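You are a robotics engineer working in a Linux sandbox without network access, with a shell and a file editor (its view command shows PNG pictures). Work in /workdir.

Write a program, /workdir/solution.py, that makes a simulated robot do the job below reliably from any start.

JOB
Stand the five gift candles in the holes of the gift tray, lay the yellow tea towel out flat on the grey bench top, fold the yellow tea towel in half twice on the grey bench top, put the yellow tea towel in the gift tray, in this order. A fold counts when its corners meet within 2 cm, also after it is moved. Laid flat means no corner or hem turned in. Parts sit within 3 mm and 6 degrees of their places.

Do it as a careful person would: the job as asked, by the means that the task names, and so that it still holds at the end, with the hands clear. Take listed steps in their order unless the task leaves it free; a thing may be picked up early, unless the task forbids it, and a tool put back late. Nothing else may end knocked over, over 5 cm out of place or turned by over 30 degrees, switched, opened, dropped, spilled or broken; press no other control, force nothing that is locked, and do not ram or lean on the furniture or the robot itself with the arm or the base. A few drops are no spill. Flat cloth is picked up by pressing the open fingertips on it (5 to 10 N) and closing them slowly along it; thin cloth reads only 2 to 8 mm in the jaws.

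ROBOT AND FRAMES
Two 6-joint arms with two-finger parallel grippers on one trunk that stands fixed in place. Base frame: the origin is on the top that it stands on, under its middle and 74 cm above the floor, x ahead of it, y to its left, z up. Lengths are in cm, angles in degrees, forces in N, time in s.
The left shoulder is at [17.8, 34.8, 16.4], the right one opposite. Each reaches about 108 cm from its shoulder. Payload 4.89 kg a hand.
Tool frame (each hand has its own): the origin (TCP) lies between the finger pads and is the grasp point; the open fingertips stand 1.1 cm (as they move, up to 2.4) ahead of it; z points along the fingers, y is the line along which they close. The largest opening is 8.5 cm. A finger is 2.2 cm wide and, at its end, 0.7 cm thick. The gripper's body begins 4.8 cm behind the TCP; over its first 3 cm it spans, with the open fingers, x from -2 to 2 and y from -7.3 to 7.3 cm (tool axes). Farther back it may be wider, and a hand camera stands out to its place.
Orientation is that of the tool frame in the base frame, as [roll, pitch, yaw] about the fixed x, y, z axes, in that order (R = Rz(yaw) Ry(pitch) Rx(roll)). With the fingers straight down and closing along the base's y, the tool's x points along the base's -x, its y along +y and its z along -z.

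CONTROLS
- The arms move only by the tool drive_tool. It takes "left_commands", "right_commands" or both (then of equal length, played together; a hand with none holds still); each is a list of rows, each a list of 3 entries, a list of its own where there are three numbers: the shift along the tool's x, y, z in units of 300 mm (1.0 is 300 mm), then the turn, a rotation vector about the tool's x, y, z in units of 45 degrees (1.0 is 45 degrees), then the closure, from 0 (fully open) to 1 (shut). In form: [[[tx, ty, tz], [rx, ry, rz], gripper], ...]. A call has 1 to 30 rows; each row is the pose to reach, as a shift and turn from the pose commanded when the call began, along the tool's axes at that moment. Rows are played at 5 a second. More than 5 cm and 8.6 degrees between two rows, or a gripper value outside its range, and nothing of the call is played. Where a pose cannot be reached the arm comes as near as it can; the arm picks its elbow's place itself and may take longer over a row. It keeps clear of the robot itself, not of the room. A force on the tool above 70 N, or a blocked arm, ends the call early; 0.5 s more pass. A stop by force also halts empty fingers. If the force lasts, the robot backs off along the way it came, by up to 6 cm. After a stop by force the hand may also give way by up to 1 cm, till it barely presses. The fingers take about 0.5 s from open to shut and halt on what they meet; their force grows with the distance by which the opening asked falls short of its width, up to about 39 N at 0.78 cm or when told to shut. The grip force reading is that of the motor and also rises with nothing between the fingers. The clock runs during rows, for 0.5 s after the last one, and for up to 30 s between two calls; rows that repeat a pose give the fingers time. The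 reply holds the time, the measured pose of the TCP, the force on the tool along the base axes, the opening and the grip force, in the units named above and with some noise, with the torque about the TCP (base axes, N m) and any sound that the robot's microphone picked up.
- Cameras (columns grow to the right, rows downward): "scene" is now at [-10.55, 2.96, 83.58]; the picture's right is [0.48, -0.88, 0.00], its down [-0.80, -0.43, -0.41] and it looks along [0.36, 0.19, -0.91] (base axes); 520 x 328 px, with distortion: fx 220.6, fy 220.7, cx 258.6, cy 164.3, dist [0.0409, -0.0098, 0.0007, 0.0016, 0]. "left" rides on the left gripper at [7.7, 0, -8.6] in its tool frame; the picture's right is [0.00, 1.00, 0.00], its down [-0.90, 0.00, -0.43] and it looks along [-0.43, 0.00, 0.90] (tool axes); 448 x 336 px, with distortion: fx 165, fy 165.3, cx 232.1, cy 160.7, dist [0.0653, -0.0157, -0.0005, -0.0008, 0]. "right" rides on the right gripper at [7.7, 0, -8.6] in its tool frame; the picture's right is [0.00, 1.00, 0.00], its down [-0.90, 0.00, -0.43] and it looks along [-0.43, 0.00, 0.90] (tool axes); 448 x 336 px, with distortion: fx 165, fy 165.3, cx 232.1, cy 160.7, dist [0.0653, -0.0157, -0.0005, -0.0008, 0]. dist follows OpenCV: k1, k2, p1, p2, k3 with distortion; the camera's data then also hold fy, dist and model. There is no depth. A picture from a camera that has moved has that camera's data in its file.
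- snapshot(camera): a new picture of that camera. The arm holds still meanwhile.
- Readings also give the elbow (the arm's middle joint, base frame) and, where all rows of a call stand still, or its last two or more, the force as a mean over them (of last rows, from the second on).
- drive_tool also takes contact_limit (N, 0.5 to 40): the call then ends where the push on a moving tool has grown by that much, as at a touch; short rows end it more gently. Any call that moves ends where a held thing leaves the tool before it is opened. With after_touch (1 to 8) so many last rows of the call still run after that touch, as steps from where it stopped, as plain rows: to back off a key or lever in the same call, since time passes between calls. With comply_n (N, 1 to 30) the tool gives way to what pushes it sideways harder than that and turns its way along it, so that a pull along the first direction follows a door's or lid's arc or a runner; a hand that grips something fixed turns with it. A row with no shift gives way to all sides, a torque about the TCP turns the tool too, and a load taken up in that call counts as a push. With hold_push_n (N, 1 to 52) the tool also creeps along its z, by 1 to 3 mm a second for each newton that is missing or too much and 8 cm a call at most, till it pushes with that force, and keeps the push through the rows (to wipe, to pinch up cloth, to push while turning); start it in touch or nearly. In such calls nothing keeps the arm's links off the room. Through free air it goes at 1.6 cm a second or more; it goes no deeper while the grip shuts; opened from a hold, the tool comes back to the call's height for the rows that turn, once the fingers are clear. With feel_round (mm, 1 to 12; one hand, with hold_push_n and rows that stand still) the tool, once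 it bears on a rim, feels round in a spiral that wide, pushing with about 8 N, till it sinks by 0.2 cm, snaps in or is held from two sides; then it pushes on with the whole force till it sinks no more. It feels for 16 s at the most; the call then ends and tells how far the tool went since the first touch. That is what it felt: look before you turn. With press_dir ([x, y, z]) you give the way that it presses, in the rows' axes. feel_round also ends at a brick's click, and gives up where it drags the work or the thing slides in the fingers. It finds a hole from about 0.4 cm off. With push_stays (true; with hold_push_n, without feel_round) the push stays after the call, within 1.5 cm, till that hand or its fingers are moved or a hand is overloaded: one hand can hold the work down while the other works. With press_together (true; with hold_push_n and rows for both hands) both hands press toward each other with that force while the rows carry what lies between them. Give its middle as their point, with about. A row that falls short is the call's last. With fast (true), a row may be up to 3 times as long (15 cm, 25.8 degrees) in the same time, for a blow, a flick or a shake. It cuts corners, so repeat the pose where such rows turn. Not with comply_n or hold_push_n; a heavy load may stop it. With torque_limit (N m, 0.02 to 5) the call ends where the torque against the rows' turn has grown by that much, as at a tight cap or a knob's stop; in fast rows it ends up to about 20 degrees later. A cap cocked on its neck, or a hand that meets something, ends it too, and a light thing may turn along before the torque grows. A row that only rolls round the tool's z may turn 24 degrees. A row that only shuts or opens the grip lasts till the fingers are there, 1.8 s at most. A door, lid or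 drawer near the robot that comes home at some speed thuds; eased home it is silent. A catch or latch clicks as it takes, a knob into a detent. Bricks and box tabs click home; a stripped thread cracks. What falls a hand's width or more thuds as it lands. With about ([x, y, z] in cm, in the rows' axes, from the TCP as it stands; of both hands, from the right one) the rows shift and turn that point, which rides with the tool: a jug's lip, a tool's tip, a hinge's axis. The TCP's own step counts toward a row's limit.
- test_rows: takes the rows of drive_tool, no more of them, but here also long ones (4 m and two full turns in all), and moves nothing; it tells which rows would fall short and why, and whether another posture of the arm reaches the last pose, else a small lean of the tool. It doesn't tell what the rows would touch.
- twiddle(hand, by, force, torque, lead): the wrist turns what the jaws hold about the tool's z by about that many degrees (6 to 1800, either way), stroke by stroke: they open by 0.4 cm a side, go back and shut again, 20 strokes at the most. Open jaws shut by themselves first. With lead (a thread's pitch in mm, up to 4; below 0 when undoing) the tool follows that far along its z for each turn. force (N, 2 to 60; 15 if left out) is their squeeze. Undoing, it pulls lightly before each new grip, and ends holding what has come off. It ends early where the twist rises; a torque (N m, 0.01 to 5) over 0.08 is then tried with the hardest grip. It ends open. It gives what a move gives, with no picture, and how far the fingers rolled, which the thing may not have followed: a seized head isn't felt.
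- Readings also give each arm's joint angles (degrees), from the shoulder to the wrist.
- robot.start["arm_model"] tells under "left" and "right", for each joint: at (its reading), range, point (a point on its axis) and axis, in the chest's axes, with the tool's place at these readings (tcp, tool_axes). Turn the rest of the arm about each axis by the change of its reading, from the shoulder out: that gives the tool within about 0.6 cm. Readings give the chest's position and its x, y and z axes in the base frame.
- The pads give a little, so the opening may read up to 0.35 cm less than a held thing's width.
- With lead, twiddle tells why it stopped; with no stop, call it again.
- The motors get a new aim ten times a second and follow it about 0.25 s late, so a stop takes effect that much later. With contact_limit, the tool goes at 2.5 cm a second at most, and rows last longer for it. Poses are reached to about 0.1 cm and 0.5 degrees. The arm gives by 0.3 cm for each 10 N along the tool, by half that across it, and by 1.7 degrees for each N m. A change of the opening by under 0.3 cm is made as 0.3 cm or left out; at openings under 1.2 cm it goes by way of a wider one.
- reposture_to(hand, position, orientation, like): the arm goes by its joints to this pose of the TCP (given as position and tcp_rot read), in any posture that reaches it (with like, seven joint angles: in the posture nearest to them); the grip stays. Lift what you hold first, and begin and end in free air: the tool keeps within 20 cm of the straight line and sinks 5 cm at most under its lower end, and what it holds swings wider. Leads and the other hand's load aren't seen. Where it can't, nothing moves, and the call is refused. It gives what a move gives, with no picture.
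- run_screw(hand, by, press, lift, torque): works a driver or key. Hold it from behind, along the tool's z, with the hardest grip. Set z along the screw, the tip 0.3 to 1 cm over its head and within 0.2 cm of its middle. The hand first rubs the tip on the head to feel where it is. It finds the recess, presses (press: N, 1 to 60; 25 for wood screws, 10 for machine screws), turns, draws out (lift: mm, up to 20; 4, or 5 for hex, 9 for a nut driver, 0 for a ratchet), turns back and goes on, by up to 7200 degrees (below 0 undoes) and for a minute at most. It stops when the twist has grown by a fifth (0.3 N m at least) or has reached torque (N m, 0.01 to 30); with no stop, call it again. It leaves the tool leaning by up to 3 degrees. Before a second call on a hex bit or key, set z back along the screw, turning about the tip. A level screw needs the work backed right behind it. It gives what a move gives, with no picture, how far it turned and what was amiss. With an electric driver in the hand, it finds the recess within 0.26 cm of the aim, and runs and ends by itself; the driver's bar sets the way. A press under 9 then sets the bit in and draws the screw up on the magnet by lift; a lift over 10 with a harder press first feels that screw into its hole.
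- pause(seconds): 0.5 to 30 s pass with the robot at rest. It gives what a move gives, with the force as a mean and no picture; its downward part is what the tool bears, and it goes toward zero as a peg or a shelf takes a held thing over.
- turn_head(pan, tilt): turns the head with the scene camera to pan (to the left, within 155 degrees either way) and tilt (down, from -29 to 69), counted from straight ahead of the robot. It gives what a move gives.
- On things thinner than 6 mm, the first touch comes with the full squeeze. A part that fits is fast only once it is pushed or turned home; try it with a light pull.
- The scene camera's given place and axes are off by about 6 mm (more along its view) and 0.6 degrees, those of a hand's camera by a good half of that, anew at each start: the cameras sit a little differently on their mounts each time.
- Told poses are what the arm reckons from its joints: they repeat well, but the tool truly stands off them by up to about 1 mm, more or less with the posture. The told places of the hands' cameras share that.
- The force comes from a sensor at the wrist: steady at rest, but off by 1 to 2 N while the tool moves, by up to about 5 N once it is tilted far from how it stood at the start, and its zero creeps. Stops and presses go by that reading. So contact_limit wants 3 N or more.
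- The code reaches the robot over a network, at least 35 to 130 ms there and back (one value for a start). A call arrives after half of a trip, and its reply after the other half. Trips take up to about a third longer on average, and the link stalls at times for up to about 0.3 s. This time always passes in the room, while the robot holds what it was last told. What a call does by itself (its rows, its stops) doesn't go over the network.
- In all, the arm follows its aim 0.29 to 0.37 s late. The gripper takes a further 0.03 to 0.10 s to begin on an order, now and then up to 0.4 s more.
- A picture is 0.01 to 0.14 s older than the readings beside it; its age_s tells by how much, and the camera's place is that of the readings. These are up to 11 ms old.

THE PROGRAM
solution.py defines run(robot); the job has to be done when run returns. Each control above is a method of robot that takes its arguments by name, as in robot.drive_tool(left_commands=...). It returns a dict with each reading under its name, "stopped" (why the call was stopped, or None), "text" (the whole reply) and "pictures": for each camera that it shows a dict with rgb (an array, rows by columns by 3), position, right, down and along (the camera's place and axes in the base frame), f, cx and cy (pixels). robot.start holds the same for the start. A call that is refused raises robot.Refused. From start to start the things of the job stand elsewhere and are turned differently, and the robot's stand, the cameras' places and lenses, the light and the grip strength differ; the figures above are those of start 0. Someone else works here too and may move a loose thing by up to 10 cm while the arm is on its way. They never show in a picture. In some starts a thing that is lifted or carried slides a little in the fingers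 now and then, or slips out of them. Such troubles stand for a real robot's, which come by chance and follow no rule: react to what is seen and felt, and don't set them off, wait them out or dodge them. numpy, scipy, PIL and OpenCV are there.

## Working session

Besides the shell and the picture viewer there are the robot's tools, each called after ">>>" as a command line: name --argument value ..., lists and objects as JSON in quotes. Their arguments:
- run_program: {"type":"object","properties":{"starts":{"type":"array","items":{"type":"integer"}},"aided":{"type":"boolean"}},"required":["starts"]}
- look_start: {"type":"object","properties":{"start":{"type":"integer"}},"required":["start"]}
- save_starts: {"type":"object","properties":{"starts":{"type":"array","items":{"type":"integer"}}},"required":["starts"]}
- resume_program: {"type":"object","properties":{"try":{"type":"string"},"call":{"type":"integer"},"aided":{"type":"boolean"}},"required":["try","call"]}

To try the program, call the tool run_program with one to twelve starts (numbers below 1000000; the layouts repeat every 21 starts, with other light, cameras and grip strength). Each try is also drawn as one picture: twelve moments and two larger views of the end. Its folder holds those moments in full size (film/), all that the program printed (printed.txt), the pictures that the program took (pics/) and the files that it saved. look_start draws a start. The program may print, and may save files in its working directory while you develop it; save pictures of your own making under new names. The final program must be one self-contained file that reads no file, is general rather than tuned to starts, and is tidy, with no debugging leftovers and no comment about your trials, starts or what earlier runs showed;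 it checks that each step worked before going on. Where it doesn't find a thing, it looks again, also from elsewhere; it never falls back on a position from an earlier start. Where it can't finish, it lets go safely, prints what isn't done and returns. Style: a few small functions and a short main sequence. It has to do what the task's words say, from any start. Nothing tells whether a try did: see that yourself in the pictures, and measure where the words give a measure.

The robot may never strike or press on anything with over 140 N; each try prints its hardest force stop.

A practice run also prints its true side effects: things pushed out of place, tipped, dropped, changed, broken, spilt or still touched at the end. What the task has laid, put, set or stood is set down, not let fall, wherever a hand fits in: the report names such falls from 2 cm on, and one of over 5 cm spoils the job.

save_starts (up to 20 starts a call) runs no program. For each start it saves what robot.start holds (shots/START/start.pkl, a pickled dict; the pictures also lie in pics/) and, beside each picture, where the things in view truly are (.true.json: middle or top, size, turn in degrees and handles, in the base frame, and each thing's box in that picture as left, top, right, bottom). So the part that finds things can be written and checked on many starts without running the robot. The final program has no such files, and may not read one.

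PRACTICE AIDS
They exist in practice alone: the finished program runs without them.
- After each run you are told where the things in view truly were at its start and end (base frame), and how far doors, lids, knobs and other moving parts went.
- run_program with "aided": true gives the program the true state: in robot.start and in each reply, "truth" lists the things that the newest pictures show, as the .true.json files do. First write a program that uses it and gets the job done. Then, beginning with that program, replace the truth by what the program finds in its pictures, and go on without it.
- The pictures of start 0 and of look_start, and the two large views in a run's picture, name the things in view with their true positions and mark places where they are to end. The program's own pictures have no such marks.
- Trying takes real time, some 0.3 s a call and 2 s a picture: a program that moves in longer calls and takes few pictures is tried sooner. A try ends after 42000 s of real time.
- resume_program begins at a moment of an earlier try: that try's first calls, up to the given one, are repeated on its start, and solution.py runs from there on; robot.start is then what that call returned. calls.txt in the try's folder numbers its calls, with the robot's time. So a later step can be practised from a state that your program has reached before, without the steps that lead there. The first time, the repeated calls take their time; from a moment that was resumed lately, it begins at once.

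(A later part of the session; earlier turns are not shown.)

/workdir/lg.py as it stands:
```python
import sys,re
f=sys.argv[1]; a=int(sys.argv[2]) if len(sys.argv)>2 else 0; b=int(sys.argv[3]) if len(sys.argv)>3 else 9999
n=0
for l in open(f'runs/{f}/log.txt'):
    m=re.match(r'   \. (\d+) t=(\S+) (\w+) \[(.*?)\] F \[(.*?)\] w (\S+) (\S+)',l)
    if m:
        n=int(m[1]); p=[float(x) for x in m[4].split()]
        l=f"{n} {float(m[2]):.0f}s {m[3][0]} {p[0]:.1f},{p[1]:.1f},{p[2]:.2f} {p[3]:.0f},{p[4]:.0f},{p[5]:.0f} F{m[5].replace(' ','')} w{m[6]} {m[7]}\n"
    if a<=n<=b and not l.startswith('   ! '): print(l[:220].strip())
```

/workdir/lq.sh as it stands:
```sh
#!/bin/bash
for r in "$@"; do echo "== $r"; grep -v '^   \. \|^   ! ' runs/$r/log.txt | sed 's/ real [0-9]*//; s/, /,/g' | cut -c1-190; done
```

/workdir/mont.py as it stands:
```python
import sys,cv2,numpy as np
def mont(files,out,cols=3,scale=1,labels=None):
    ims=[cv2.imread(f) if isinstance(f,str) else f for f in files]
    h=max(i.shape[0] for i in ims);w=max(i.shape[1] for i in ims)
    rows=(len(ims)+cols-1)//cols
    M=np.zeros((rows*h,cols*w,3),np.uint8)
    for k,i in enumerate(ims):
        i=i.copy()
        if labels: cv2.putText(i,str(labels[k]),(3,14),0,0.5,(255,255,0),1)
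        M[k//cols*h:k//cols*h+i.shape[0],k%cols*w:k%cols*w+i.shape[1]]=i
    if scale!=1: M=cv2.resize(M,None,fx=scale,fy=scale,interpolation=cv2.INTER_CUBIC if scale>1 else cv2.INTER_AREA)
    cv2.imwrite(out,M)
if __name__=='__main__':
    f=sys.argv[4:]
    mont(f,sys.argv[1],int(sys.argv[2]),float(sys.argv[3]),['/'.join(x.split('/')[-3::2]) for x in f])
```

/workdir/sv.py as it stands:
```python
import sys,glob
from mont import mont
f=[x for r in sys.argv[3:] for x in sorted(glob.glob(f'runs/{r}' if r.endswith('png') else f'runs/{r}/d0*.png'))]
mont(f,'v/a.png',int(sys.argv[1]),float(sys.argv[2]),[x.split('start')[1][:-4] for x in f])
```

>>> run_program --starts '[0,1,9,11,17,4]' --aided true

```text
start 0: the program ran to its end; ended at 522 s after 225 calls; force stops 0; side effects: none; picture: runs/032_start0/film.png
truly, at the start (base frame, cm): gift tray middle [33.3, 18.9, 1.5], turned 99.0 degrees; gift candle middle [47.7, 43.4, 3.5], turned -168.0 degrees; gift candle middle [39.5, 46.7, 3.5], turned 89.0 degrees; gift candle middle [18.2, 48.7, 3.5], turned 90.0 degrees; gift candle middle [29.9, 45.8, 3.5], turned -149.0 degrees; gift candle middle [20.6, 40.1, 2.6], turned 84.0 degrees; yellow tea towel middle [34.6, -14.5, 1.9], its own corners [[24.3, -20.6, 0.1], [30.4, -13.4, 0.1], [32.1, -1.0, 4.6], [46.0, -18.6, 0.1]], 22% lying open; grey bench top top [15.7, -10.4, 0.0], turned -90.0 degrees; gift tray top [33.8, 16.0, 0.5], turned 99.0 degrees; green t-shirt middle [15.7, 69.3, 3.6], its own corners (two of the hem, then the upper outer ends) [[23.6, 69.0, 0.3], [16.1, 67.1, 0.2], [13.8, 79.3, 0.1], [21.6, 62.2, 0.3]], the middle of its top edge [6.3, 74.6, 0.2], 18% lying open; candle board middle [32.7, 46.9, 0.5], turned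 89.0 degrees; tealight pack middle [49.2, -46.8, 1.0], turned 93.0 degrees; birthday candle pack middle [41.4, -46.8, 0.9], turned 93.0 degrees; matchbox middle [33.8, -46.8, 0.8], turned 93.0 degrees
truly, at the end (base frame, cm): gift tray middle [33.4, 19.1, 1.5], turned 98.0 degrees; gift candle middle [47.7, 43.4, 3.5], turned -168.0 degrees; gift candle middle [39.5, 46.7, 3.5], turned 89.0 degrees; gift candle middle [18.2, 48.7, 3.5], turned 90.0 degrees; gift candle middle [29.9, 45.8, 3.5], turned -149.0 degrees; gift candle middle [20.6, 40.1, 2.6], turned 84.0 degrees; yellow tea towel middle [36.1, 19.1, 1.4], its own corners [[46.5, 19.2, 0.6], [42.6, 25.4, 0.6], [23.5, 7.7, 0.8], [22.0, 7.5, 0.6]], 29% lying open; grey bench top top [15.7, -10.4, 0.0], turned -90.0 degrees; gift tray top [33.8, 16.2, 0.5], turned 98.0 degrees; tealight pack middle [49.2, -46.8, 1.0], turned 93.0 degrees; birthday candle pack middle [41.4, -46.8, 0.9], turned 93.0 degrees; green mailer right inner wall middle [39.5, -58.6, 0.2], turned to 0.0 degrees (shut 90.0, open 0.0); green mailer right wall top middle [39.5, -62.1, 0.2], turned to 0.0 degrees (shut 90.0, open 0.0); matchbox middle [33.8, -46.8, 0.8], turned 93.0 degrees; green mailer right front ear middle [48.6, -66.7, 0.2], turned to -0.0 degrees (shut 90.0, open 0.0); green mailer right outer wall middle [39.5, -65.7, 0.2], turned to -0.0 degrees (shut 90.0, open 0.0)
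truly, parts that move: green mailer right inner wall turns from 90 (shut) to 0 (open) degrees: 0 at the start, 0 to 0 on the way, 0 at the end; green mailer right wall top turns from 90 (shut) to 0 (open) degrees: 0 at the start, 0 to 0 on the way, 0 at the end; green mailer right front ear turns from 90 (shut) to 0 (open) degrees: -0 at the start, -0 to -0 on the way, -0 at the end; green mailer right outer wall turns from 90 (shut) to 0 (open) degrees: -0 at the start, -0 to -0 on the way, -0 at the end; green mailer right back ear turns from 90 (shut) to 0 (open) degrees: 0 at the start, 0 to 0 on the way, 0 at the end

start 1: the program ran to its end; ended at 613 s after 257 calls; force stops 0; side effects: none; picture: runs/032_start1/film.png
truly, at the start (base frame, cm): gift tray middle [35.3, 21.2, 1.5], turned -86.0 degrees; gift candle middle [49.9, 48.5, 3.5], turned 97.0 degrees; gift candle middle [43.1, 47.7, 3.5], turned 97.0 degrees; gift candle middle [36.4, 46.8, 3.5], turned 97.0 degrees; gift candle middle [29.6, 46.0, 3.5], turned 97.0 degrees; gift candle middle [23.9, 46.5, 3.5], turned 119.0 degrees; yellow tea towel middle [39.0, -8.9, 2.1], its own corners [[28.8, -15.9, 0.1], [33.8, -7.3, 0.1], [34.6, -0.3, 0.9], [53.5, -11.9, 0.1]], 24% lying open; grey bench top top [15.7, -10.4, 0.0], turned -90.0 degrees; gift tray top [35.1, 24.1, 0.5], turned -86.0 degrees; green t-shirt middle [15.7, 69.3, 3.6], its own corners (two of the hem, then the upper outer ends) [[23.6, 69.0, 0.3], [16.1, 67.1, 0.2], [13.8, 79.3, 0.1], [21.6, 62.2, 0.3]], the middle of its top edge [6.3, 74.6, 0.2], 18% lying open; candle board middle [36.4, 46.8, 0.5], turned 97.0 degrees
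truly, at the end (base frame, cm): gift tray middle [35.5, 21.2, 1.5], turned -86.0 degrees; gift candle middle [49.9, 48.5, 3.5], turned 97.0 degrees; gift candle middle [43.1, 47.7, 3.5], turned 97.0 degrees; gift candle middle [36.4, 46.8, 3.5], turned 97.0 degrees; gift candle middle [29.6, 46.0, 3.5], turned 97.0 degrees; gift candle middle [23.9, 46.5, 3.5], turned 119.0 degrees; yellow tea towel middle [37.9, 26.8, 1.6], its own corners [[41.5, 13.0, 3.0], [46.6, 28.9, 3.0], [22.4, 15.9, 0.6], [24.5, 16.1, 1.2]], 31% lying open; grey bench top top [15.7, -10.4, 0.0], turned -90.0 degrees; gift tray top [35.3, 24.1, 0.5], turned -86.0 degrees; tealight pack middle [49.2, -46.8, 1.0], turned 93.0 degrees; birthday candle pack middle [41.4, -46.8, 0.9], turned 93.0 degrees; green mailer right inner wall middle [39.5, -58.6, 0.2], turned to 0.0 degrees (shut 90.0, open 0.0); green mailer right wall top middle [39.5, -62.1, 0.2], turned to 0.0 degrees (shut 90.0, open 0.0); matchbox middle [33.8, -46.8, 0.8], turned 93.0 degrees; green mailer right front ear middle [48.6, -66.7, 0.2], turned to -0.0 degrees (shut 90.0, open 0.0); green mailer right outer wall middle [39.5, -65.7, 0.2], turned to -0.0 degrees (shut 90.0, open 0.0)
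truly, parts that move: green mailer right inner wall turns from 90 (shut) to 0 (open) degrees: 0 at the start, 0 to 0 on the way, 0 at the end; green mailer right wall top turns from 90 (shut) to 0 (open) degrees: 0 at the start, 0 to 0 on the way, 0 at the end; green mailer right outer wall turns from 90 (shut) to 0 (open) degrees: -0 at the start, -0 to -0 on the way, -0 at the end; green mailer right front ear turns from 90 (shut) to 0 (open) degrees: -0 at the start, -0 to -0 on the way, -0 at the end; green mailer right lid wing turns from 90 (shut) to 0 (open) degrees: 0 at the start, 0 to 0 on the way, 0 at the end; green mailer right back ear turns from 90 (shut) to 0 (open) degrees: 0 at the start, 0 to 0 on the way, 0 at the end

start 9: the program ran to its end; ended at 823 s after 350 calls; force stops 0; side effects: none; picture: runs/032_start9/film.png
truly, at the start (base frame, cm): gift tray middle [33.4, 17.9, 1.5], turned 13.0 degrees; gift candle middle [38.5, 52.5, 1.9], turned 4.0 degrees; gift candle middle [41.4, 38.8, 3.1], turned 169.0 degrees; gift candle middle [28.2, 37.3, 1.9], turned -177.0 degrees; gift candle middle [30.1, 46.8, 3.5], turned 93.0 degrees; gift candle middle [22.8, 53.2, 1.9], turned -8.0 degrees; yellow tea towel middle [33.7, -16.8, 2.0], its own corners [[23.5, -23.9, 0.1], [28.8, -15.7, 0.1], [29.3, -8.9, 0.8], [51.0, -20.7, 0.1]], 23% lying open; grey bench top top [15.7, -10.4, 0.0], turned -90.0 degrees; gift tray top [30.6, 17.2, 0.5], turned 13.0 degrees; green t-shirt middle [15.7, 69.3, 3.6], its own corners (two of the hem, then the upper outer ends) [[23.6, 69.0, 0.3], [16.1, 67.1, 0.2], [13.8, 79.3, 0.1], [21.6, 62.2, 0.3]], the middle of its top edge [6.3, 74.6, 0.2], 18% lying open; candle board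 middle [35.5, 44.2, 0.5], turned 90.0 degrees; tealight pack middle [49.2, -46.8, 1.0], turned 93.0 degrees; birthday candle pack middle [41.4, -46.8, 0.9], turned 93.0 degrees
truly, at the end (base frame, cm): gift tray middle [36.0, 21.0, 1.5], turned 1.0 degrees; gift candle middle [22.8, 53.2, 1.9], turned -8.0 degrees; yellow tea towel middle [46.3, -12.2, 0.8], its own corners [[58.9, -3.5, 0.4], [37.8, -13.8, 0.1], [57.3, -25.9, 0.7], [57.2, -27.4, -0.1]], 29% lying open; grey bench top top [15.7, -10.4, 0.0], turned -90.0 degrees; gift tray top [33.1, 20.9, 0.5], turned 1.0 degrees; tealight pack middle [46.1, -46.4, 1.0], turned 95.0 degrees; birthday candle pack middle [41.4, -46.8, 0.9], turned 93.0 degrees; matchbox middle [33.8, -46.8, 0.8], turned 93.0 degrees; green mailer right inner wall middle [39.5, -58.6, 0.2], turned to 0.0 degrees (shut 90.0, open 0.0)
truly, parts that move: green mailer right inner wall turns from 90 (shut) to 0 (open) degrees: 0 at the start, 0 to 0 on the way, 0 at the end; green mailer right wall top turns from 90 (shut) to 0 (open) degrees: 0 at the start, 0 to 0 on the way, 0 at the end; green mailer right front ear turns from 90 (shut) to 0 (open) degrees: -0 at the start, -0 to -0 on the way, -0 at the end; green mailer right outer wall turns from 90 (shut) to 0 (open) degrees: -0 at the start, -0 to -0 on the way, -0 at the end; green mailer right back ear turns from 90 (shut) to 0 (open) degrees: 0 at the start, 0 to 0 on the way, 0 at the end; green mailer right lid wing turns from 90 (shut) to 0 (open) degrees: 0 at the start, 0 to 0 on the way, 0 at the end

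start 11: the program ran to its end; ended at 537 s after 223 calls; force stops 0; side effects: none; picture: runs/032_start11/film.png
truly, at the start (base frame, cm): gift tray middle [35.2, 17.5, 1.5], turned 10.0 degrees; gift candle middle [48.9, 43.3, 3.5], turned 82.0 degrees; gift candle middle [42.2, 44.2, 3.5], turned 82.0 degrees; gift candle middle [35.4, 45.2, 3.5], turned 82.0 degrees; gift candle middle [28.7, 46.2, 3.5], turned 82.0 degrees; gift candle middle [20.3, 48.5, 3.5], turned -130.0 degrees; yellow tea towel middle [39.7, -8.3, 2.2], its own corners [[28.4, -13.7, 0.1], [34.9, -6.3, 0.1], [38.4, -4.2, 3.4], [53.6, -9.2, 0.1]], 20% lying open; grey bench top top [15.7, -10.4, 0.0], turned -90.0 degrees; gift tray top [32.3, 17.0, 0.5], turned 10.0 degrees; green t-shirt middle [15.7, 69.3, 3.6], its own corners (two of the hem, then the upper outer ends) [[23.6, 69.0, 0.3], [16.1, 67.1, 0.2], [13.8, 79.3, 0.1], [21.6, 62.2, 0.3]], the middle of its top edge [6.3, 74.6, 0.2], 18% lying open; candle board middle [35.4, 45.2, 0.5], turned 82.0 degrees; tealight pack middle [49.2, -46.8, 1.0], turned 93.0 degrees; birthday candle pack middle [41.4, -46.8, 0.9], turned 93.0 degrees
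truly, at the end (base frame, cm): gift tray middle [35.0, 17.5, 1.5], turned 10.0 degrees; gift candle middle [48.9, 43.3, 3.5], turned 82.0 degrees; gift candle middle [42.2, 44.2, 3.5], turned 82.0 degrees; gift candle middle [35.4, 45.2, 3.5], turned 82.0 degrees; gift candle middle [28.7, 46.2, 3.5], turned 82.0 degrees; gift candle middle [20.3, 48.5, 3.5], turned -130.0 degrees; yellow tea towel middle [31.7, 16.9, 0.9], its own corners [[41.6, 6.0, 0.6], [40.7, 8.2, 1.5], [42.1, 6.9, 1.2], [42.1, 6.5, 1.1]], 26% lying open; grey bench top top [15.7, -10.4, 0.0], turned -90.0 degrees; gift tray top [32.1, 17.0, 0.5], turned 10.0 degrees; tealight pack middle [49.2, -46.8, 1.0], turned 93.0 degrees; birthday candle pack middle [41.4, -46.8, 0.9], turned 93.0 degrees; green mailer right inner wall middle [39.5, -58.6, 0.2], turned to 0.0 degrees (shut 90.0, open 0.0); green mailer right wall top middle [39.5, -62.1, 0.2], turned to 0.0 degrees (shut 90.0, open 0.0); matchbox middle [33.8, -46.8, 0.8], turned 93.0 degrees; green mailer right front ear middle [48.6, -66.7, 0.2], turned to -0.0 degrees (shut 90.0, open 0.0); green mailer right outer wall middle [39.5, -65.7, 0.2], turned to -0.0 degrees (shut 90.0, open 0.0)
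truly, parts that move: green mailer right inner wall turns from 90 (shut) to 0 (open) degrees: 0 at the start, 0 to 0 on the way, 0 at the end; green mailer right wall top turns from 90 (shut) to 0 (open) degrees: 0 at the start, 0 to 0 on the way, 0 at the end; green mailer right front ear turns from 90 (shut) to 0 (open) degrees: -0 at the start, -0 to -0 on the way, -0 at the end; green mailer right outer wall turns from 90 (shut) to 0 (open) degrees: -0 at the start, -0 to -0 on the way, -0 at the end; green mailer right lid wing turns from 90 (shut) to 0 (open) degrees: 0 at the start, 0 to 0 on the way, 0 at the end; green mailer right back ear turns from 90 (shut) to 0 (open) degrees: 0 at the start, 0 to 0 on the way, 0 at the end

start 17: the program ran to its end; ended at 757 s after 323 calls; force stops 3, the hardest at 94 N; side effects: order lights was pushed out of place; picture: runs/032_start17/film.png
truly, at the start (base frame, cm): gift tray middle [30.2, 19.7, 1.5], turned 101.0 degrees; gift candle middle [48.8, 44.6, 3.5], turned 90.0 degrees; gift candle middle [42.0, 44.5, 3.5], turned 90.0 degrees; gift candle middle [35.8, 52.6, 1.9], turned -178.0 degrees; gift candle middle [27.7, 43.7, 3.5], turned 142.0 degrees; gift candle middle [21.6, 44.4, 3.5], turned 90.0 degrees; yellow tea towel middle [32.2, -14.5, 2.0], its own corners [[21.5, -19.4, 0.1], [27.7, -12.0, 0.1], [30.4, 1.8, 0.1], [48.7, -18.0, 0.1]], 24% lying open; grey bench top top [15.7, -10.4, 0.0], turned -90.0 degrees; gift tray top [30.8, 16.8, 0.5], turned 101.0 degrees; tealight pack middle [49.2, -46.8, 1.0], turned 93.0 degrees; green t-shirt middle [15.7, 69.3, 3.6], its own corners (two of the hem, then the upper outer ends) [[23.6, 69.0, 0.3], [16.1, 67.1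, 0.2], [13.8, 79.3, 0.1], [21.6, 62.2, 0.3]], the middle of its top edge [6.3, 74.6, 0.2], 18% lying open; birthday candle pack middle [41.4, -46.8, 0.9], turned 93.0 degrees; candle board middle [35.2, 44.5, 0.5], turned 90.0 degrees; matchbox middle [33.8, -46.8, 0.8], turned 93.0 degrees
truly, at the end (base frame, cm): gift tray middle [18.8, -18.6, 1.5], turned 0.0 degrees; gift candle middle [48.8, 44.6, 3.5], turned 90.0 degrees; gift candle middle [42.0, 44.5, 3.5], turned 90.0 degrees; gift candle middle [35.8, 52.6, 1.9], turned -178.0 degrees; gift candle middle [27.7, 43.7, 3.5], turned 142.0 degrees; gift candle middle [21.6, 44.4, 3.5], turned 90.0 degrees; yellow tea towel middle [34.3, -32.8, 2.7], its own corners [[46.4, -34.5, 0.1], [43.3, -40.9, 0.2], [23.5, -30.7, 3.2], [16.8, -31.5, 1.7]], 25% lying open; grey bench top top [15.7, -10.4, 0.0], turned -90.0 degrees; gift tray top [15.9, -18.5, 0.5], turned 0.0 degrees; birthday candle pack middle [41.7, -47.7, 0.9], turned 92.0 degrees; tealight pack middle [48.2, -60.3, 1.0], turned 76.0 degrees; matchbox middle [36.6, -48.1, 0.8], turned 43.0 degrees; green mailer right inner wall middle [39.6, -59.8, 0.2], turned to 0.0 degrees (shut 90.0, open 0.0); green mailer right wall top middle [39.5, -63.4, 0.2], turned to 0.0 degrees (shut 90.0, open 0.0); green mailer right front ear middle [48.4, -68.2, 0.2], turned to 0.0 degrees (shut 90.0, open 0.0); green mailer right outer wall middle [39.4, -66.9, 0.2], turned to -0.0 degrees (shut 90.0, open 0.0)
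truly, parts that move: green mailer right inner wall turns from 90 (shut) to 0 (open) degrees: 0 at the start, 0 to 0 on the way, 0 at the end; green mailer right wall top turns from 90 (shut) to 0 (open) degrees: 0 at the start, 0 to 0 on the way, 0 at the end; green mailer right front ear turns from 90 (shut) to 0 (open) degrees: -0 at the start, -0 to -0 on the way, 0 at the end; green mailer right outer wall turns from 90 (shut) to 0 (open) degrees: -0 at the start, -0 to -0 on the way, -0 at the end; green mailer right lid wing turns from 90 (shut) to 0 (open) degrees: 0 at the start, 0 to 0 on the way, 0 at the end; green mailer right back ear turns from 90 (shut) to 0 (open) degrees: 0 at the start, 0 to 0 on the way, 0 at the end

start 4: the program ran to its end; ended at 691 s after 296 calls; force stops 1, the hardest at 70 N; side effects: order lights was pushed out of place; picture: runs/032_start4/film.png
truly, at the start (base frame, cm): gift tray middle [29.8, 16.3, 1.5], turned 108.0 degrees; gift candle middle [51.3, 45.2, 3.5], turned 55.0 degrees; gift candle middle [42.9, 42.2, 3.5], turned -175.0 degrees; gift candle middle [36.4, 41.1, 3.5], turned -144.0 degrees; gift candle middle [29.9, 46.4, 3.5], turned 134.0 degrees; gift candle middle [22.0, 44.2, 3.5], turned 89.0 degrees; yellow tea towel middle [30.9, -11.1, 2.0], its own corners [[19.2, -15.7, 0.1], [25.7, -9.3, 0.1], [27.1, -4.6, 0.1], [49.3, -16.7, 0.1]], 25% lying open; grey bench top top [15.7, -10.4, 0.0], turned -90.0 degrees; gift tray top [30.7, 13.6, 0.5], turned 108.0 degrees; tealight pack middle [49.2, -46.8, 1.0], turned 93.0 degrees; birthday candle pack middle [41.4, -46.8, 0.9], turned 93.0 degrees; matchbox middle [33.8, -46.8, 0.8], turned 93.0 degrees; candle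 board middle [35.6, 43.9, 0.5], turned 89.0 degrees
truly, at the end (base frame, cm): gift tray middle [23.4, -19.5, 1.5], turned 70.0 degrees; gift candle middle [51.3, 45.2, 3.5], turned 55.0 degrees; gift candle middle [42.9, 42.2, 3.5], turned -175.0 degrees; gift candle middle [36.4, 41.1, 3.5], turned -144.0 degrees; gift candle middle [29.9, 46.4, 3.5], turned 134.0 degrees; gift candle middle [22.0, 44.2, 3.5], turned 89.0 degrees; yellow tea towel middle [27.9, -14.5, 3.0], its own corners [[23.5, -20.3, 0.6], [35.4, -21.8, 1.0], [33.1, -11.3, 0.6], [30.2, -17.2, 0.6]], 23% lying open; grey bench top top [15.7, -10.4, 0.0], turned -90.0 degrees; gift tray top [22.4, -22.2, 0.5], turned 70.0 degrees; birthday candle pack middle [41.4, -47.0, 0.9], turned 91.0 degrees; tealight pack middle [50.6, -60.8, 1.0], turned 79.0 degrees; green mailer right inner wall middle [39.5, -60.0, 0.2], turned to 0.0 degrees (shut 90.0, open 0.0); matchbox middle [34.3, -46.7, 0.8], turned 84.0 degrees; green mailer right wall top middle [39.4, -63.5, 0.2], turned to 0.0 degrees (shut 90.0, open 0.0); green mailer right front ear middle [48.3, -68.3, 0.2], turned to 0.0 degrees (shut 90.0, open 0.0); green mailer right outer wall middle [39.3, -67.1, 0.2], turned to -0.0 degrees (shut 90.0, open 0.0)
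truly, parts that move: green mailer right inner wall turns from 90 (shut) to 0 (open) degrees: 0 at the start, 0 to 0 on the way, 0 at the end; green mailer right wall top turns from 90 (shut) to 0 (open) degrees: 0 at the start, 0 to 0 on the way, 0 at the end; green mailer right front ear turns from 90 (shut) to 0 (open) degrees: -0 at the start, -0 to -0 on the way, 0 at the end; green mailer right outer wall turns from 90 (shut) to 0 (open) degrees: -0 at the start, -0 to -0 on the way, -0 at the end; green mailer right back ear turns from 90 (shut) to 0 (open) degrees: 0 at the start, 0 to 0 on the way, 0 at the end; green mailer right lid wing turns from 90 (shut) to 0 (open) degrees: 0 at the start, 0 to 0 on the way, 0 at the end
```

```bash
cd /workdir; cat > lt.sh <<'E'
#!/bin/bash
./lq.sh "$@" | grep -v "area\|^# pinch\|^# carry\|contrast\|^mount\|^# survey\|^# slip_out" | sed 's/  */ /g; s/\[ /[/g; s/ \]/]/g; s/pinch \(.\)[a-z]* \[[^]]*\] ->/p\1/; s/; the commanded.*//; s/hand out of reach,approached as far as the arm can//; s/misfit \(\[[^]]*\]\).*/m\1/' | awk '/^(==|spread|STAGE|FAIL)/{printf "\n"} {printf "%s ", $0} END{print ""}'
E
chmod +x lt.sh; ./lt.sh 032_start{0,1,9,11,17,4}; python3 sv.py 9 0.42 '032_start[01]/d*survey.png' '032_start11/d*survey.png'
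```

```text
== 032_start0 tray 21 [33.38 18.85] 98.7 [([33.3,18.9,1.5],99.0)] tray 28 [36.42 19.89] 90.6 [([36.4,19.9,1.5],91.0)] m[-31.26 -28.55 -17.97 -7.43] 
spread 360 crosswise 16.6 18.3 pr 0.8 pl 0.44 span 28.4 m[-0.65 -0.04 -0.61 -7.33] 
spread 1603 lengthwise 34.0 49.0 widths [0.2,0.2] m[-0.39 -0.4 -0.37 -0.18] 
STAGE flat 120 widths [0.2,0.2] under [56.4 1.2] [56. -32.6] under [56.6 1.] [56.6 -33.] 
STAGE fold1 149 m[-1.57 -1.19 0.04 0.21] widths [0.28,0.16] under [55.6 -3.] [56.8 -26.4] under [58. -0.8] [57.4 -26.6] 
STAGE fold2 178 m[5.36 -1.52 1.37 -3.3] widths [0.44,0.28] # STAGE tray call 216 t 502.3 [[49.3,18.4,0.6],[46.3,25.0,0.6],[25.2,9.8,0.8],[23.6,9.8,0.6]] 0.29 5.3 tray 218 [36.4 19.87] 90.7 [([36.4,19.9,1.5],91.0)] tray 225 [33.49 19.06] 97.8 [([33.4,19.1,1.5],98.0)] 
== 032_start1 tray 21 [35.52 21.11] -85.7 [([35.3,21.2,1.5],-86.0)] tray 28 [36.94 19.97] -89.9 [([36.8,19.9,1.5],-90.0)] m[-25.69 -39.19 -8.13 -10.75] 
spread 390 crosswise 26.5 23.9 pr 0.24 pl 0.43 span 14.0 m[-6.81 0.21 -10.76 -7.52] 
spread 1159 lengthwise 23.8 42.8 pr 0.24 pl 0.24 span 40.0 m[-23.13 -14.82 3.32 4.9] 
spread 1053 crosswise 37.9 26.5 pr 0.24 pl 0.24 span 36.8 m[-14.66 -15.72 6.53 -1.96] 
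spread 1245 crosswise 41.1 34.9 pr 0.24 pl 0.19 span 22.8 m[-11.47 -11.31 -0.51 -0.59] 
spread 1320 lengthwise 34.1 38.1 widths [0.19,0.16] m[-0.6 0.2 -0.6 -0.18] 
STAGE flat 168 widths [0.19,0.19] under [56.4 1.2] [56.2 -32.4] under [56.2 1.2] [56. -32.8] 
STAGE fold1 197 m[-3.19 -3.4 -0.19 0.21] widths [0.27,0.16] under [56.8 -2.] [56.4 -27.8] under [58. -2.] [57.4 -27.8] 
STAGE fold2 226 m[4.86 0.32 1.83 2.] widths [0.27,0.24] # STAGE tray call 248 t 597.4 [[42.0,11.4,3.0],[48.4,26.9,3.2],[23.3,15.4,0.6],[25.2,15.6,1.6]] 0.31 6.5 tray 250 [36.95 19.98] -90.0 [([36.8,20.0,1.5],-90.0)] tray 257 [35.66 21.14] -86.4 [([35.5,21.2,1.5],-86.0)] 
== 032_start9 tray 21 [33.5 17.86] 12.9 [([33.4,17.9,1.5],13.0)] tray 28 [36.03 20.9] 1.3 [([36.0,21.0,1.5],1.0)] m[-23.09 -40.18 -7.49 -13.09] 
spread 375 crosswise 27.1 26.5 pr 0.21 pl 0.45 span 27.1 m[-3.06 -3.07 -5.79 -2.61] 
spread 1321 lengthwise 28.8 46.5 pr 0.27 pl 0.0  !! left : row 1 (row 1: the arm would meet the robot's body; short by 1.6 cm and 3.0 degrees) pl 0.15 span 47.2 m[-15.49 -11.22 15.27 -4.96] 
spread 1093 crosswise 49.9 34.1 pr 0.24 pl 0.24 span 31.3 m[-10.54 -6.46 -7.65 -2.79] 
spread 1146 lengthwise 26.9 39.1 pr 0.36  !! margin left -0.8 [10.89 -2.63 2.45 -0.13 0.05 -63.7] pl 0.45  !! margin left -0.8 [10.96 -2.6 3.31 -0.36 0.05 -63.5]  !! margin left -0.0 [12.09 -2.33 5.2 -0.21 0. -64.6] span 42.9 m[-18.82 -23.68 1.94 -1.23] 
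spread 845 crosswise 36.5 30.8 pr 0.39 pl 0.21 span 36.4 m[-19.79 -11.2 20.61 3.71] 
spread 1405 crosswise 55.2 29.8 pr 0.0  !! stopped in row 13 (right hand): the held thing left the tool pr 0.33 pl 1.11 span 44.9 m[-14.23 -22.02 1.66 1.18] 
spread 1003 crosswise 36.3 35.4 pr 0.24 pl 0.45 span 32.6 m[-7.32 -6.92 -0.41 0.79] 
spread 1441 lengthwise 34.2 42.3 widths [0.21,0.21] m[-0.19 0.23 -0.38 -0.17] 
STAGE flat 256 widths [0.21,0.21] under [56.2 1.2] [55.8 -32.4] under [56. 1.6] [56. -33.] 
STAGE fold1 285 m[-3.43 -3.18 0.21 0.44] widths [0.27,0.21] under [57. -5.8] [56.8 -26.8] under [59. -2.2] [57.4 -27.6] 
STAGE fold2 314 m[2.21 -2.58 1.35 2.64] 
FAILED the towel does not slide to the bench's edge # end call 350 t 823.0 [[58.9,-3.5,0.4],[37.8,-13.8,0.1],[57.3,-25.9,0.7],[57.2,-27.4,-0.1]] 0.29 4.7 
== 032_start11 tray 21 [35.23 17.57] 10.0 [([35.2,17.5,1.5],10.0)] tray 28 [36.81 20.97] -0.4 [([36.8,21.0,1.5],0.0)] m[-29.8 -22.43 -30.07 -11.98] 
spread 313 crosswise 4.5 19.8 pr 0.24 pl 0.24 span 15.7 m[-1.4 -3.15 -9.41 -6.78] 
spread 1244 lengthwise 25.2 48.2 pr 0.29  !! margin left -0.1 [8.15 -3.6 2.55 29.6 -3.48 -6.87] pl 0.24 span 48.1 m[-14.37 -19.73 9.12 -2.97] 
spread 1142 crosswise 43.7 35.2 pr 0.33 pl 0.29 span 33.7 m[-0.21 0.35 -0.44 -0.27] 
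STAGE flat 126 widths [0.2,0.2] under [56.6 -0.8] [56.4 -35.] under [57.2 -0.6] [56.4 -35.] 
STAGE fold1 155 m[-1.77 -3.38 0.08 1.] widths [1.08,0.24] under [53.2 -1.2] [52. -26.2] under [53.2 -1.4] [51.8 -26.2] 
STAGE fold2 184 m[-0.47 -0.09 -0.2 0.21] widths [0.53,0.48] # STAGE tray call 214 t 520.3 [[41.3,8.5,0.6],[40.9,10.9,1.5],[41.9,9.4,1.2],[42.0,9.0,1.1]] 0.27 2.5 tray 216 [36.82 20.98] -0.4 [([36.8,21.0,1.5],0.0)] tray 223 [35.01 17.46] 9.5 [([35.0,17.5,1.5],10.0)] 
== 032_start17 tray 21 [30.31 19.65] 100.6 [([30.2,19.7,1.5],101.0)] tray 28 [34.04 19.97] 90.0 [([34.0,20.0,1.5],90.0)] m[-23.31 -43.13 -5.99 -7.48] 
spread 390 crosswise 28.6 26.3 pr 0.36 pl 0.23 span 25.4 m[0.22 0.42 -1.71 -7.57] 
spread 1528 lengthwise 32.9 49.8 pr 0.23  !! left : row 3 (row 3: the arm would meet the robot's body; short by 0.5 cm and 0.0 degrees)  !! left : row 1 (row 1: the arm would meet the robot's body; short by 0.0 cm and 0.0 degrees)  !! left : row 1 (row 1: the arm would meet the robot's body; short by 0.1 cm and 0.0 degrees) pl 4.32  !! margin left -2.9 [7.54 -3.85 6.06 42.16 1.91 2.38] pl 0.29 span 46.3 m[-16.85 -12.15 17.01 -2.52] 
spread 1267 crosswise 51.6 32.8 pr 0.81 pl 0.33 span 31.0 m[-4.11 -0.92 -1.04 -2.55] 
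spread 1560 lengthwise 33.6 45.5 TROUBLE the towel does not slide to the bench's edge m[-16.77 -10.03 11.39 15.44] 
spread 1495 lengthwise 46.0 32.8 widths [2.76,0.2] m[0.8 -7.35 -7.22 -2.57] 
spread 1322 lengthwise 27.4 50.4 pr 0.0 pr 0.0 pr 0.0 TROUBLE the right hand can't get hold of the towel's edge m[-1.93 -8.03 -10.06 -2.83] 
spread 1208 lengthwise 24.5 47.7 pr 0.0 pr 0.0 pr 1.27 pl 1.27  !! stopped in row 10 (left hand): the force on the tool passed its limit at 72 N (the readings are from after the stop) TROUBLE the towel is not in the fingers  !! stopped in row 7 (left hand): the force on the tool passed its limit at 80 N (the readings are from after the stop) m[-10.74 -12.7 6.28 -4.07] 
spread 940 lengthwise 40.9 38.9 pr 0.16  !! stopped in row 16 (left hand): the held thing left the tool pl 0.0  !! stopped in row 2 (left hand): the held thing left the tool pl 0.0 pl 0.0 TROUBLE the left hand can't get hold of the towel's edge m[-25.44 -37.1 10.43 -1.56] 
spread 839 crosswise 45.0 24.2 pr 0.48  !! stopped in row 7 (left hand): the held thing left the tool pl 0.0 pl 0.0 pl 1.2 span 58.0  !! stopped in row 13 (left hand): the force on the tool passed its limit at 94 N (the readings are from after the stop) TROUBLE the towel is not in the fingers  !! left : row 1 (row 1: the arm can't take that pose from this posture; short by 0.0 cm and 3.0 degrees) 
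FAILED the towel does not lie flat # end call 323 t 757.2 [[46.4,-34.5,0.1],[43.3,-40.9,0.2],[23.5,-30.7,3.2],[16.8,-31.5,1.7]] 0.25 9.0 
== 032_start4 tray 21 [29.72 16.43] 107.3 [([29.8,16.3,1.5],108.0)] tray 28 [33.93 19.63] 91.0 [([33.9,19.7,1.5],91.0)] m[-28.72 -21.09 -7.51 -24.49] 
spread 410 lengthwise 27.1 20.9 pr 0.24 pl 0.36 span 29.4 m[-3.49 0.9 -0.49 -0.33] 
spread 1615 lengthwise 34.1 46.1  !! stopped in row 5 (left hand): the force on the tool passed its limit at 70 N (the readings are from after the stop) widths [2.83,0.19] m[-24.6 -14.51 9.07 8.44] 
spread 896 lengthwise 43.7 25.0 pr 0.24 pl 0.0 pl 0.0 pl 0.0 TROUBLE the left hand can't get hold of the towel's edge m[-20.87 -18.65 1.45 -10.3] 
spread 674 crosswise 36.0 28.7 pr 0.0  !! stopped in row 1 (right hand): the held thing left the tool pr 0.0  !! stopped in row 1 (right hand): the held thing left the tool pr 0.0 TROUBLE the right hand can't get hold of the towel's edge m[-20.73 -18.79 1.55 -10.22] 
spread 700 crosswise 36.2 28.9  !! stopped in row 7 (right hand): the held thing left the tool pr 0.0 pr 0.0  !! stopped in row 1 (right hand): the held thing left the tool pr 0.0  !! stopped in row 1 (right hand): the held thing left the tool TROUBLE the right hand can't get hold of the towel's edge m[-21.93 -18.42 1.72 -6.46] 
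spread 721 crosswise 36.3 27.7  !! stopped in row 3 (right hand): the held thing left the tool  !! stopped in row 16 (right hand): the held thing left the tool pr 0.0 pr 0.0 pr 0.0  !! stopped in row 1 (right hand): the held thing left the tool TROUBLE the right hand can't get hold of the towel's edge m[-20.96 -18.06 1.73 -8.61] 
spread 719 crosswise 36.3 28.6 pr 0.0 pr 0.0  !! stopped in row 1 (right hand): the held thing left the tool pr 0.0 TROUBLE the right hand can't get hold of the towel's edge m[-19.8 -18.06 1.94 -9.93] 
spread 734 crosswise 36.5 29.8 pr 0.0 pr 0.0  !! stopped in row 1 (right hand): the held thing left the tool pr 0.0 TROUBLE the right hand can't get hold of the towel's edge m[-17.42 -18.33 1.97 -14.27] 
spread 709 crosswise 36.6 32.2  !! stopped in row 16 (right hand): the held thing left the tool pr 0.0 pr 0.0  !! stopped in row 1 (right hand): the held thing left the tool  !! stopped in row 3 (right hand): the held thing left the tool pr 3.36 TROUBLE the right hand can't get hold of the towel's edge 
FAILED the towel does not lie flat # end call 296 t 690.4 [[23.5,-20.3,0.6],[35.4,-21.8,1.0],[33.1,-11.3,0.6],[30.2,-17.2,0.6]] 0.23 7.5 
```

View /workdir/v/a.png

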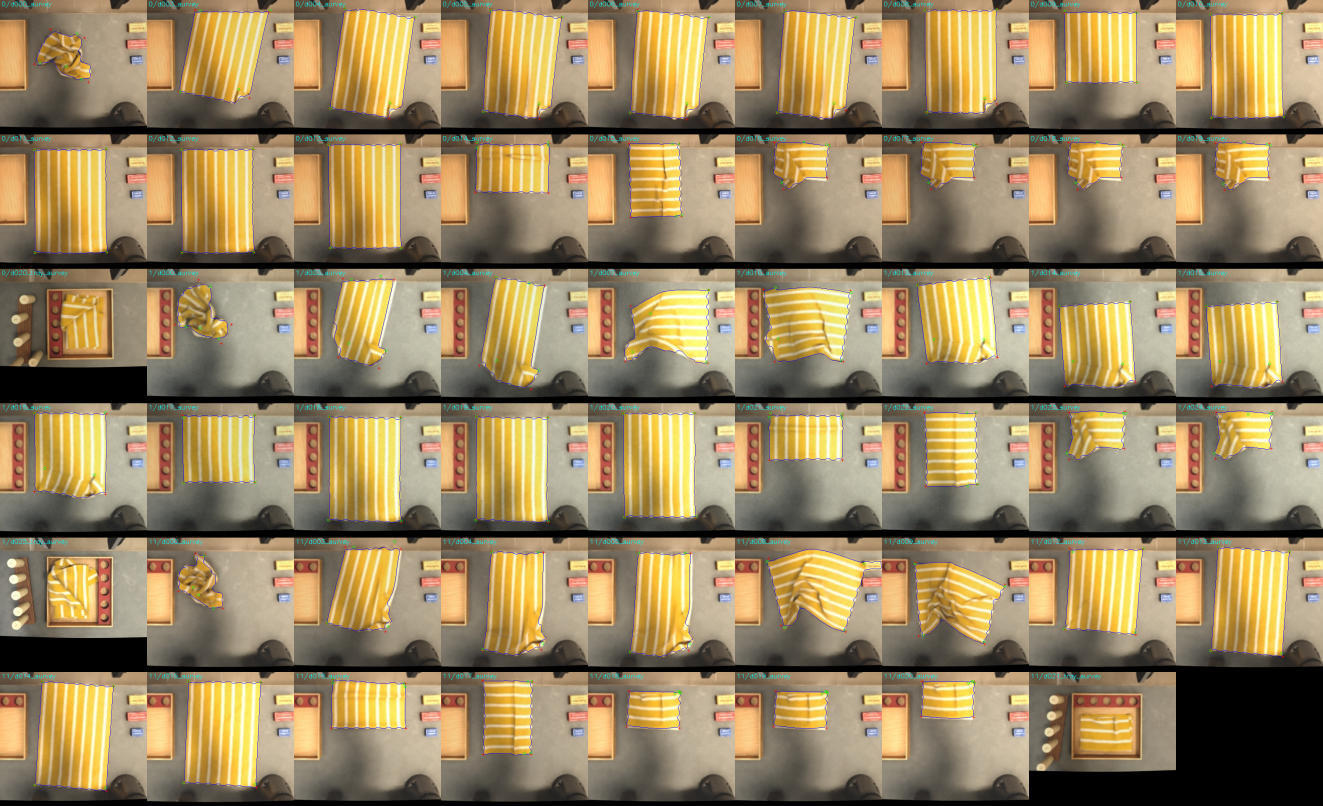

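```bash
cd /workdir && python3 lg.py 032_start0 134 152 | grep -v " r \|area" | cut -c1-150; echo; python3 lg.py 032_start4 68 102 | grep -v "^[0-9]* [0-9]*s r \|area" | cut -c1-150;  python3 sv.py 9 0.42 '032_start4/d00*.png' '032_start17/d0[01]*survey.png' '032_start9/d0[012]*survey.png'
```

```text
134 312s l 57.4,0.3,2.04 50,0,-90 F-1.2,-2.0,5.5 w0.2 38.9
widths [0.2, 0.2]
135 318s l 60.3,0.3,43.37 -0,-0,-90 F-0.2,-0.2,-0.1 w0.16 39.0
136 322s l 43.0,0.2,44.65 -0,-0,-90 F0.3,-0.1,-0.2 w0.16 38.2
# carry call 137 t 322.3 real 635 [[43.0, -32.5, 44.8], [43.1, 1.3, 44.3], [57.1, 0.8, -2.2], [57.1, -33.0, -2.1]] 0.3 44.8
under [56.4  1.2] [ 56.  -32.6]
140 330s l 39.7,0.1,22.65 10,0,-90 F-0.4,-0.4,-0.5 w0.16 39.0
141 331s l 42.9,0.1,21.37 10,0,-90 F-0.4,-0.6,-0.7 w0.16 38.7
# carry call 142 t 331.1 real 671 [[42.5, -32.4, 21.6], [42.9, 1.3, 21.1], [58.0, 0.8, -1.7], [57.8, -33.0, -1.6]] 0.49 21.6
under [56.6  1. ] [ 56.6 -33. ]
145 336s l 55.0,-0.5,3.05 50,-0,-90 F0.4,-2.3,0.2 w0.16 39.5
# carry call 146 t 336.4 real 694 [[55.2, -33.0, 3.2], [54.9, 0.7, 2.9], [58.0, 0.8, -1.6], [57.8, -33.0, -1.6]] 0.48 3.2
147 338s l 54.0,-0.4,4.11 50,-0,-90 F0.6,-2.2,-0.8 w3.0 0.0
148 341s l 58.0,-0.5,11.16 50,-0,-90 F-0.1,-1.9,-1.0 w3.0 0.0
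# slip_out call 149 t 340.9 real 706 [[56.9, -33.0, 0.6], [55.8, 1.0, 0.5], [58.1, 0.8, -1.6], [58.2, -33.0, -1.4]] 0.48 2.5
STAGE fold1 149
150 346s l 46.0,25.9,22.02 0,0,0 F0.4,-0.7,-0.2 w3.0 0.1
# survey call 152 t 349.9 real 712 [[56.9, -33.0, 0.6], [55.8, 1.0, 0.5], [58.1, 0.8, -1.6], [58.2, -33.0, -1.4]] 0.48 2.5
misfit [-1.57 -1.19  0.04  0.21] [0.89 0.75 0.54 0.45] -1.04

69 163s l 46.0,25.9,22.03 -0,-0,0 F-0.3,0.2,-0.3 w3.0 0.1
# survey call 71 t 164.2 real 277 [[55.7, -29.7, 0.2], [52.3, 4.1, 0.1], [10.6, 1.1, 0.1], [6.2, -32.1, 1.0]] 0.94 2.5
72 167s l 44.6,1.4,11.07 -0,0,2 F-0.6,0.3,0.4 w6.0 0.1
73 169s l 44.7,1.4,3.15 -0,-1,3 F0.4,1.3,5.1 w6.53 3.0
74 171s l 44.6,1.5,2.58 -0,0,3 F0.2,2.7,4.1 w6.55 2.4
75 174s l 49.3,-0.8,2.19 0,0,-2 F-4.5,2.9,8.9 w6.65 3.3
76 175s l 49.4,-0.8,7.94 0,0,-2 F-0.5,0.3,-0.2 w6.6 0.2
77 178s l 46.0,25.9,22.11 0,-0,-0 F-0.4,-0.2,-0.6 w6.53 0.1
# survey call 79 t 181.6 real 305 [[57.7, -32.4, -0.2], [55.9, 0.6, 0.1], [13.2, 0.4, 0.1], [8.4, -32.5, 1.3]] 0.9 3.0
80 184s l 44.5,21.6,11.00 -0,-0,3 F0.0,0.2,0.2 w5.93 0.1
81 187s l 44.4,21.9,3.68 0,-2,3 F-7.5,11.6,28.3 w6.6 14.0
82 189s l 44.4,21.7,4.02 0,-0,2 F-1.9,1.1,8.1 w6.17 2.5
83 196s l 48.2,4.5,4.06 -0,-1,-1 F-3.4,4.4,7.8 w6.17 4.1
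84 199s l 49.4,-0.6,4.06 -0,-1,-2 F-2.1,5.3,8.4 w6.19 4.9
85 201s l 49.4,-0.7,9.84 -0,0,-3 F0.3,0.2,-0.3 w6.53 0.0
86 204s l 45.9,26.0,22.00 0,0,0 F-0.4,0.0,0.1 w6.53 0.0
# survey call 88 t 207.6 real 375 [[54.5, -55.5, 0.1], [56.9, -21.8, -3.9], [17.3, -12.1, 0.2], [13.5, -40.7, 2.1]] 0.68 4.0
89 212s l 48.6,-1.9,10.97 0,-0,-1 F-0.1,0.9,0.2 w6.19 0.0
90 214s l 48.5,-2.0,3.50 -0,-0,-1 F-0.2,0.0,0.6 w6.19 0.4
!! stopped in row 5 (left hand): the force on the tool passed its limit at 70 N (the readings are from after the stop); the commanded pose is now the 
91 216s l 48.5,-2.0,2.47 -0,0,-1 F-1.1,0.9,5.1 w5.93 1.0
92 218s l 49.6,-2.2,2.46 -0,0,0 F-5.2,0.8,8.3 w6.0 1.8
93 219s l 49.6,-2.2,8.09 -0,0,0 F-0.2,0.5,-0.1 w6.48 0.0
94 222s l 45.9,25.9,22.08 -0,-0,0 F-0.4,0.0,-0.5 w6.48 0.1
# survey call 96 t 226.2 real 416 [[57.2, -54.9, -0.5], [56.7, -21.4, -4.4], [17.8, -12.8, 0.1], [13.7, -42.4, 0.9]] 0.67 4.1
97 232s l 59.4,-0.3,0.58 51,0,-90 F-10.2,3.9,13.6 w7.37 9.6
98 234s l 54.8,-0.3,3.46 49,-0,-90 F-1.8,3.3,-5.2 w7.13 2.1
99 238s l 57.3,-0.3,1.95 50,0,-91 F-6.2,3.8,-2.2 w2.83 27.8
widths [2.83, 0.19]
100 240s l 56.9,-0.5,7.78 40,-1,-89 F-3.9,3.2,-5.7 w2.52 26.4
101 245s l 23.2,10.7,42.52 16,1,-89 F11.9,5.8,6.6 w2.81 29.4
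102 248s l 22.1,10.5,50.81 9,-1,-91 F-0.9,1.0,-4.9 w2.83 28.8
# carry call 103 t 248.1 real 491 [[22.5, -43.3, 50.7], [24.3, -42.0, 20.3], [25.2, -24.5, 0.1], [26.4, -43.7, 5.5]] 0.1 50.9
```

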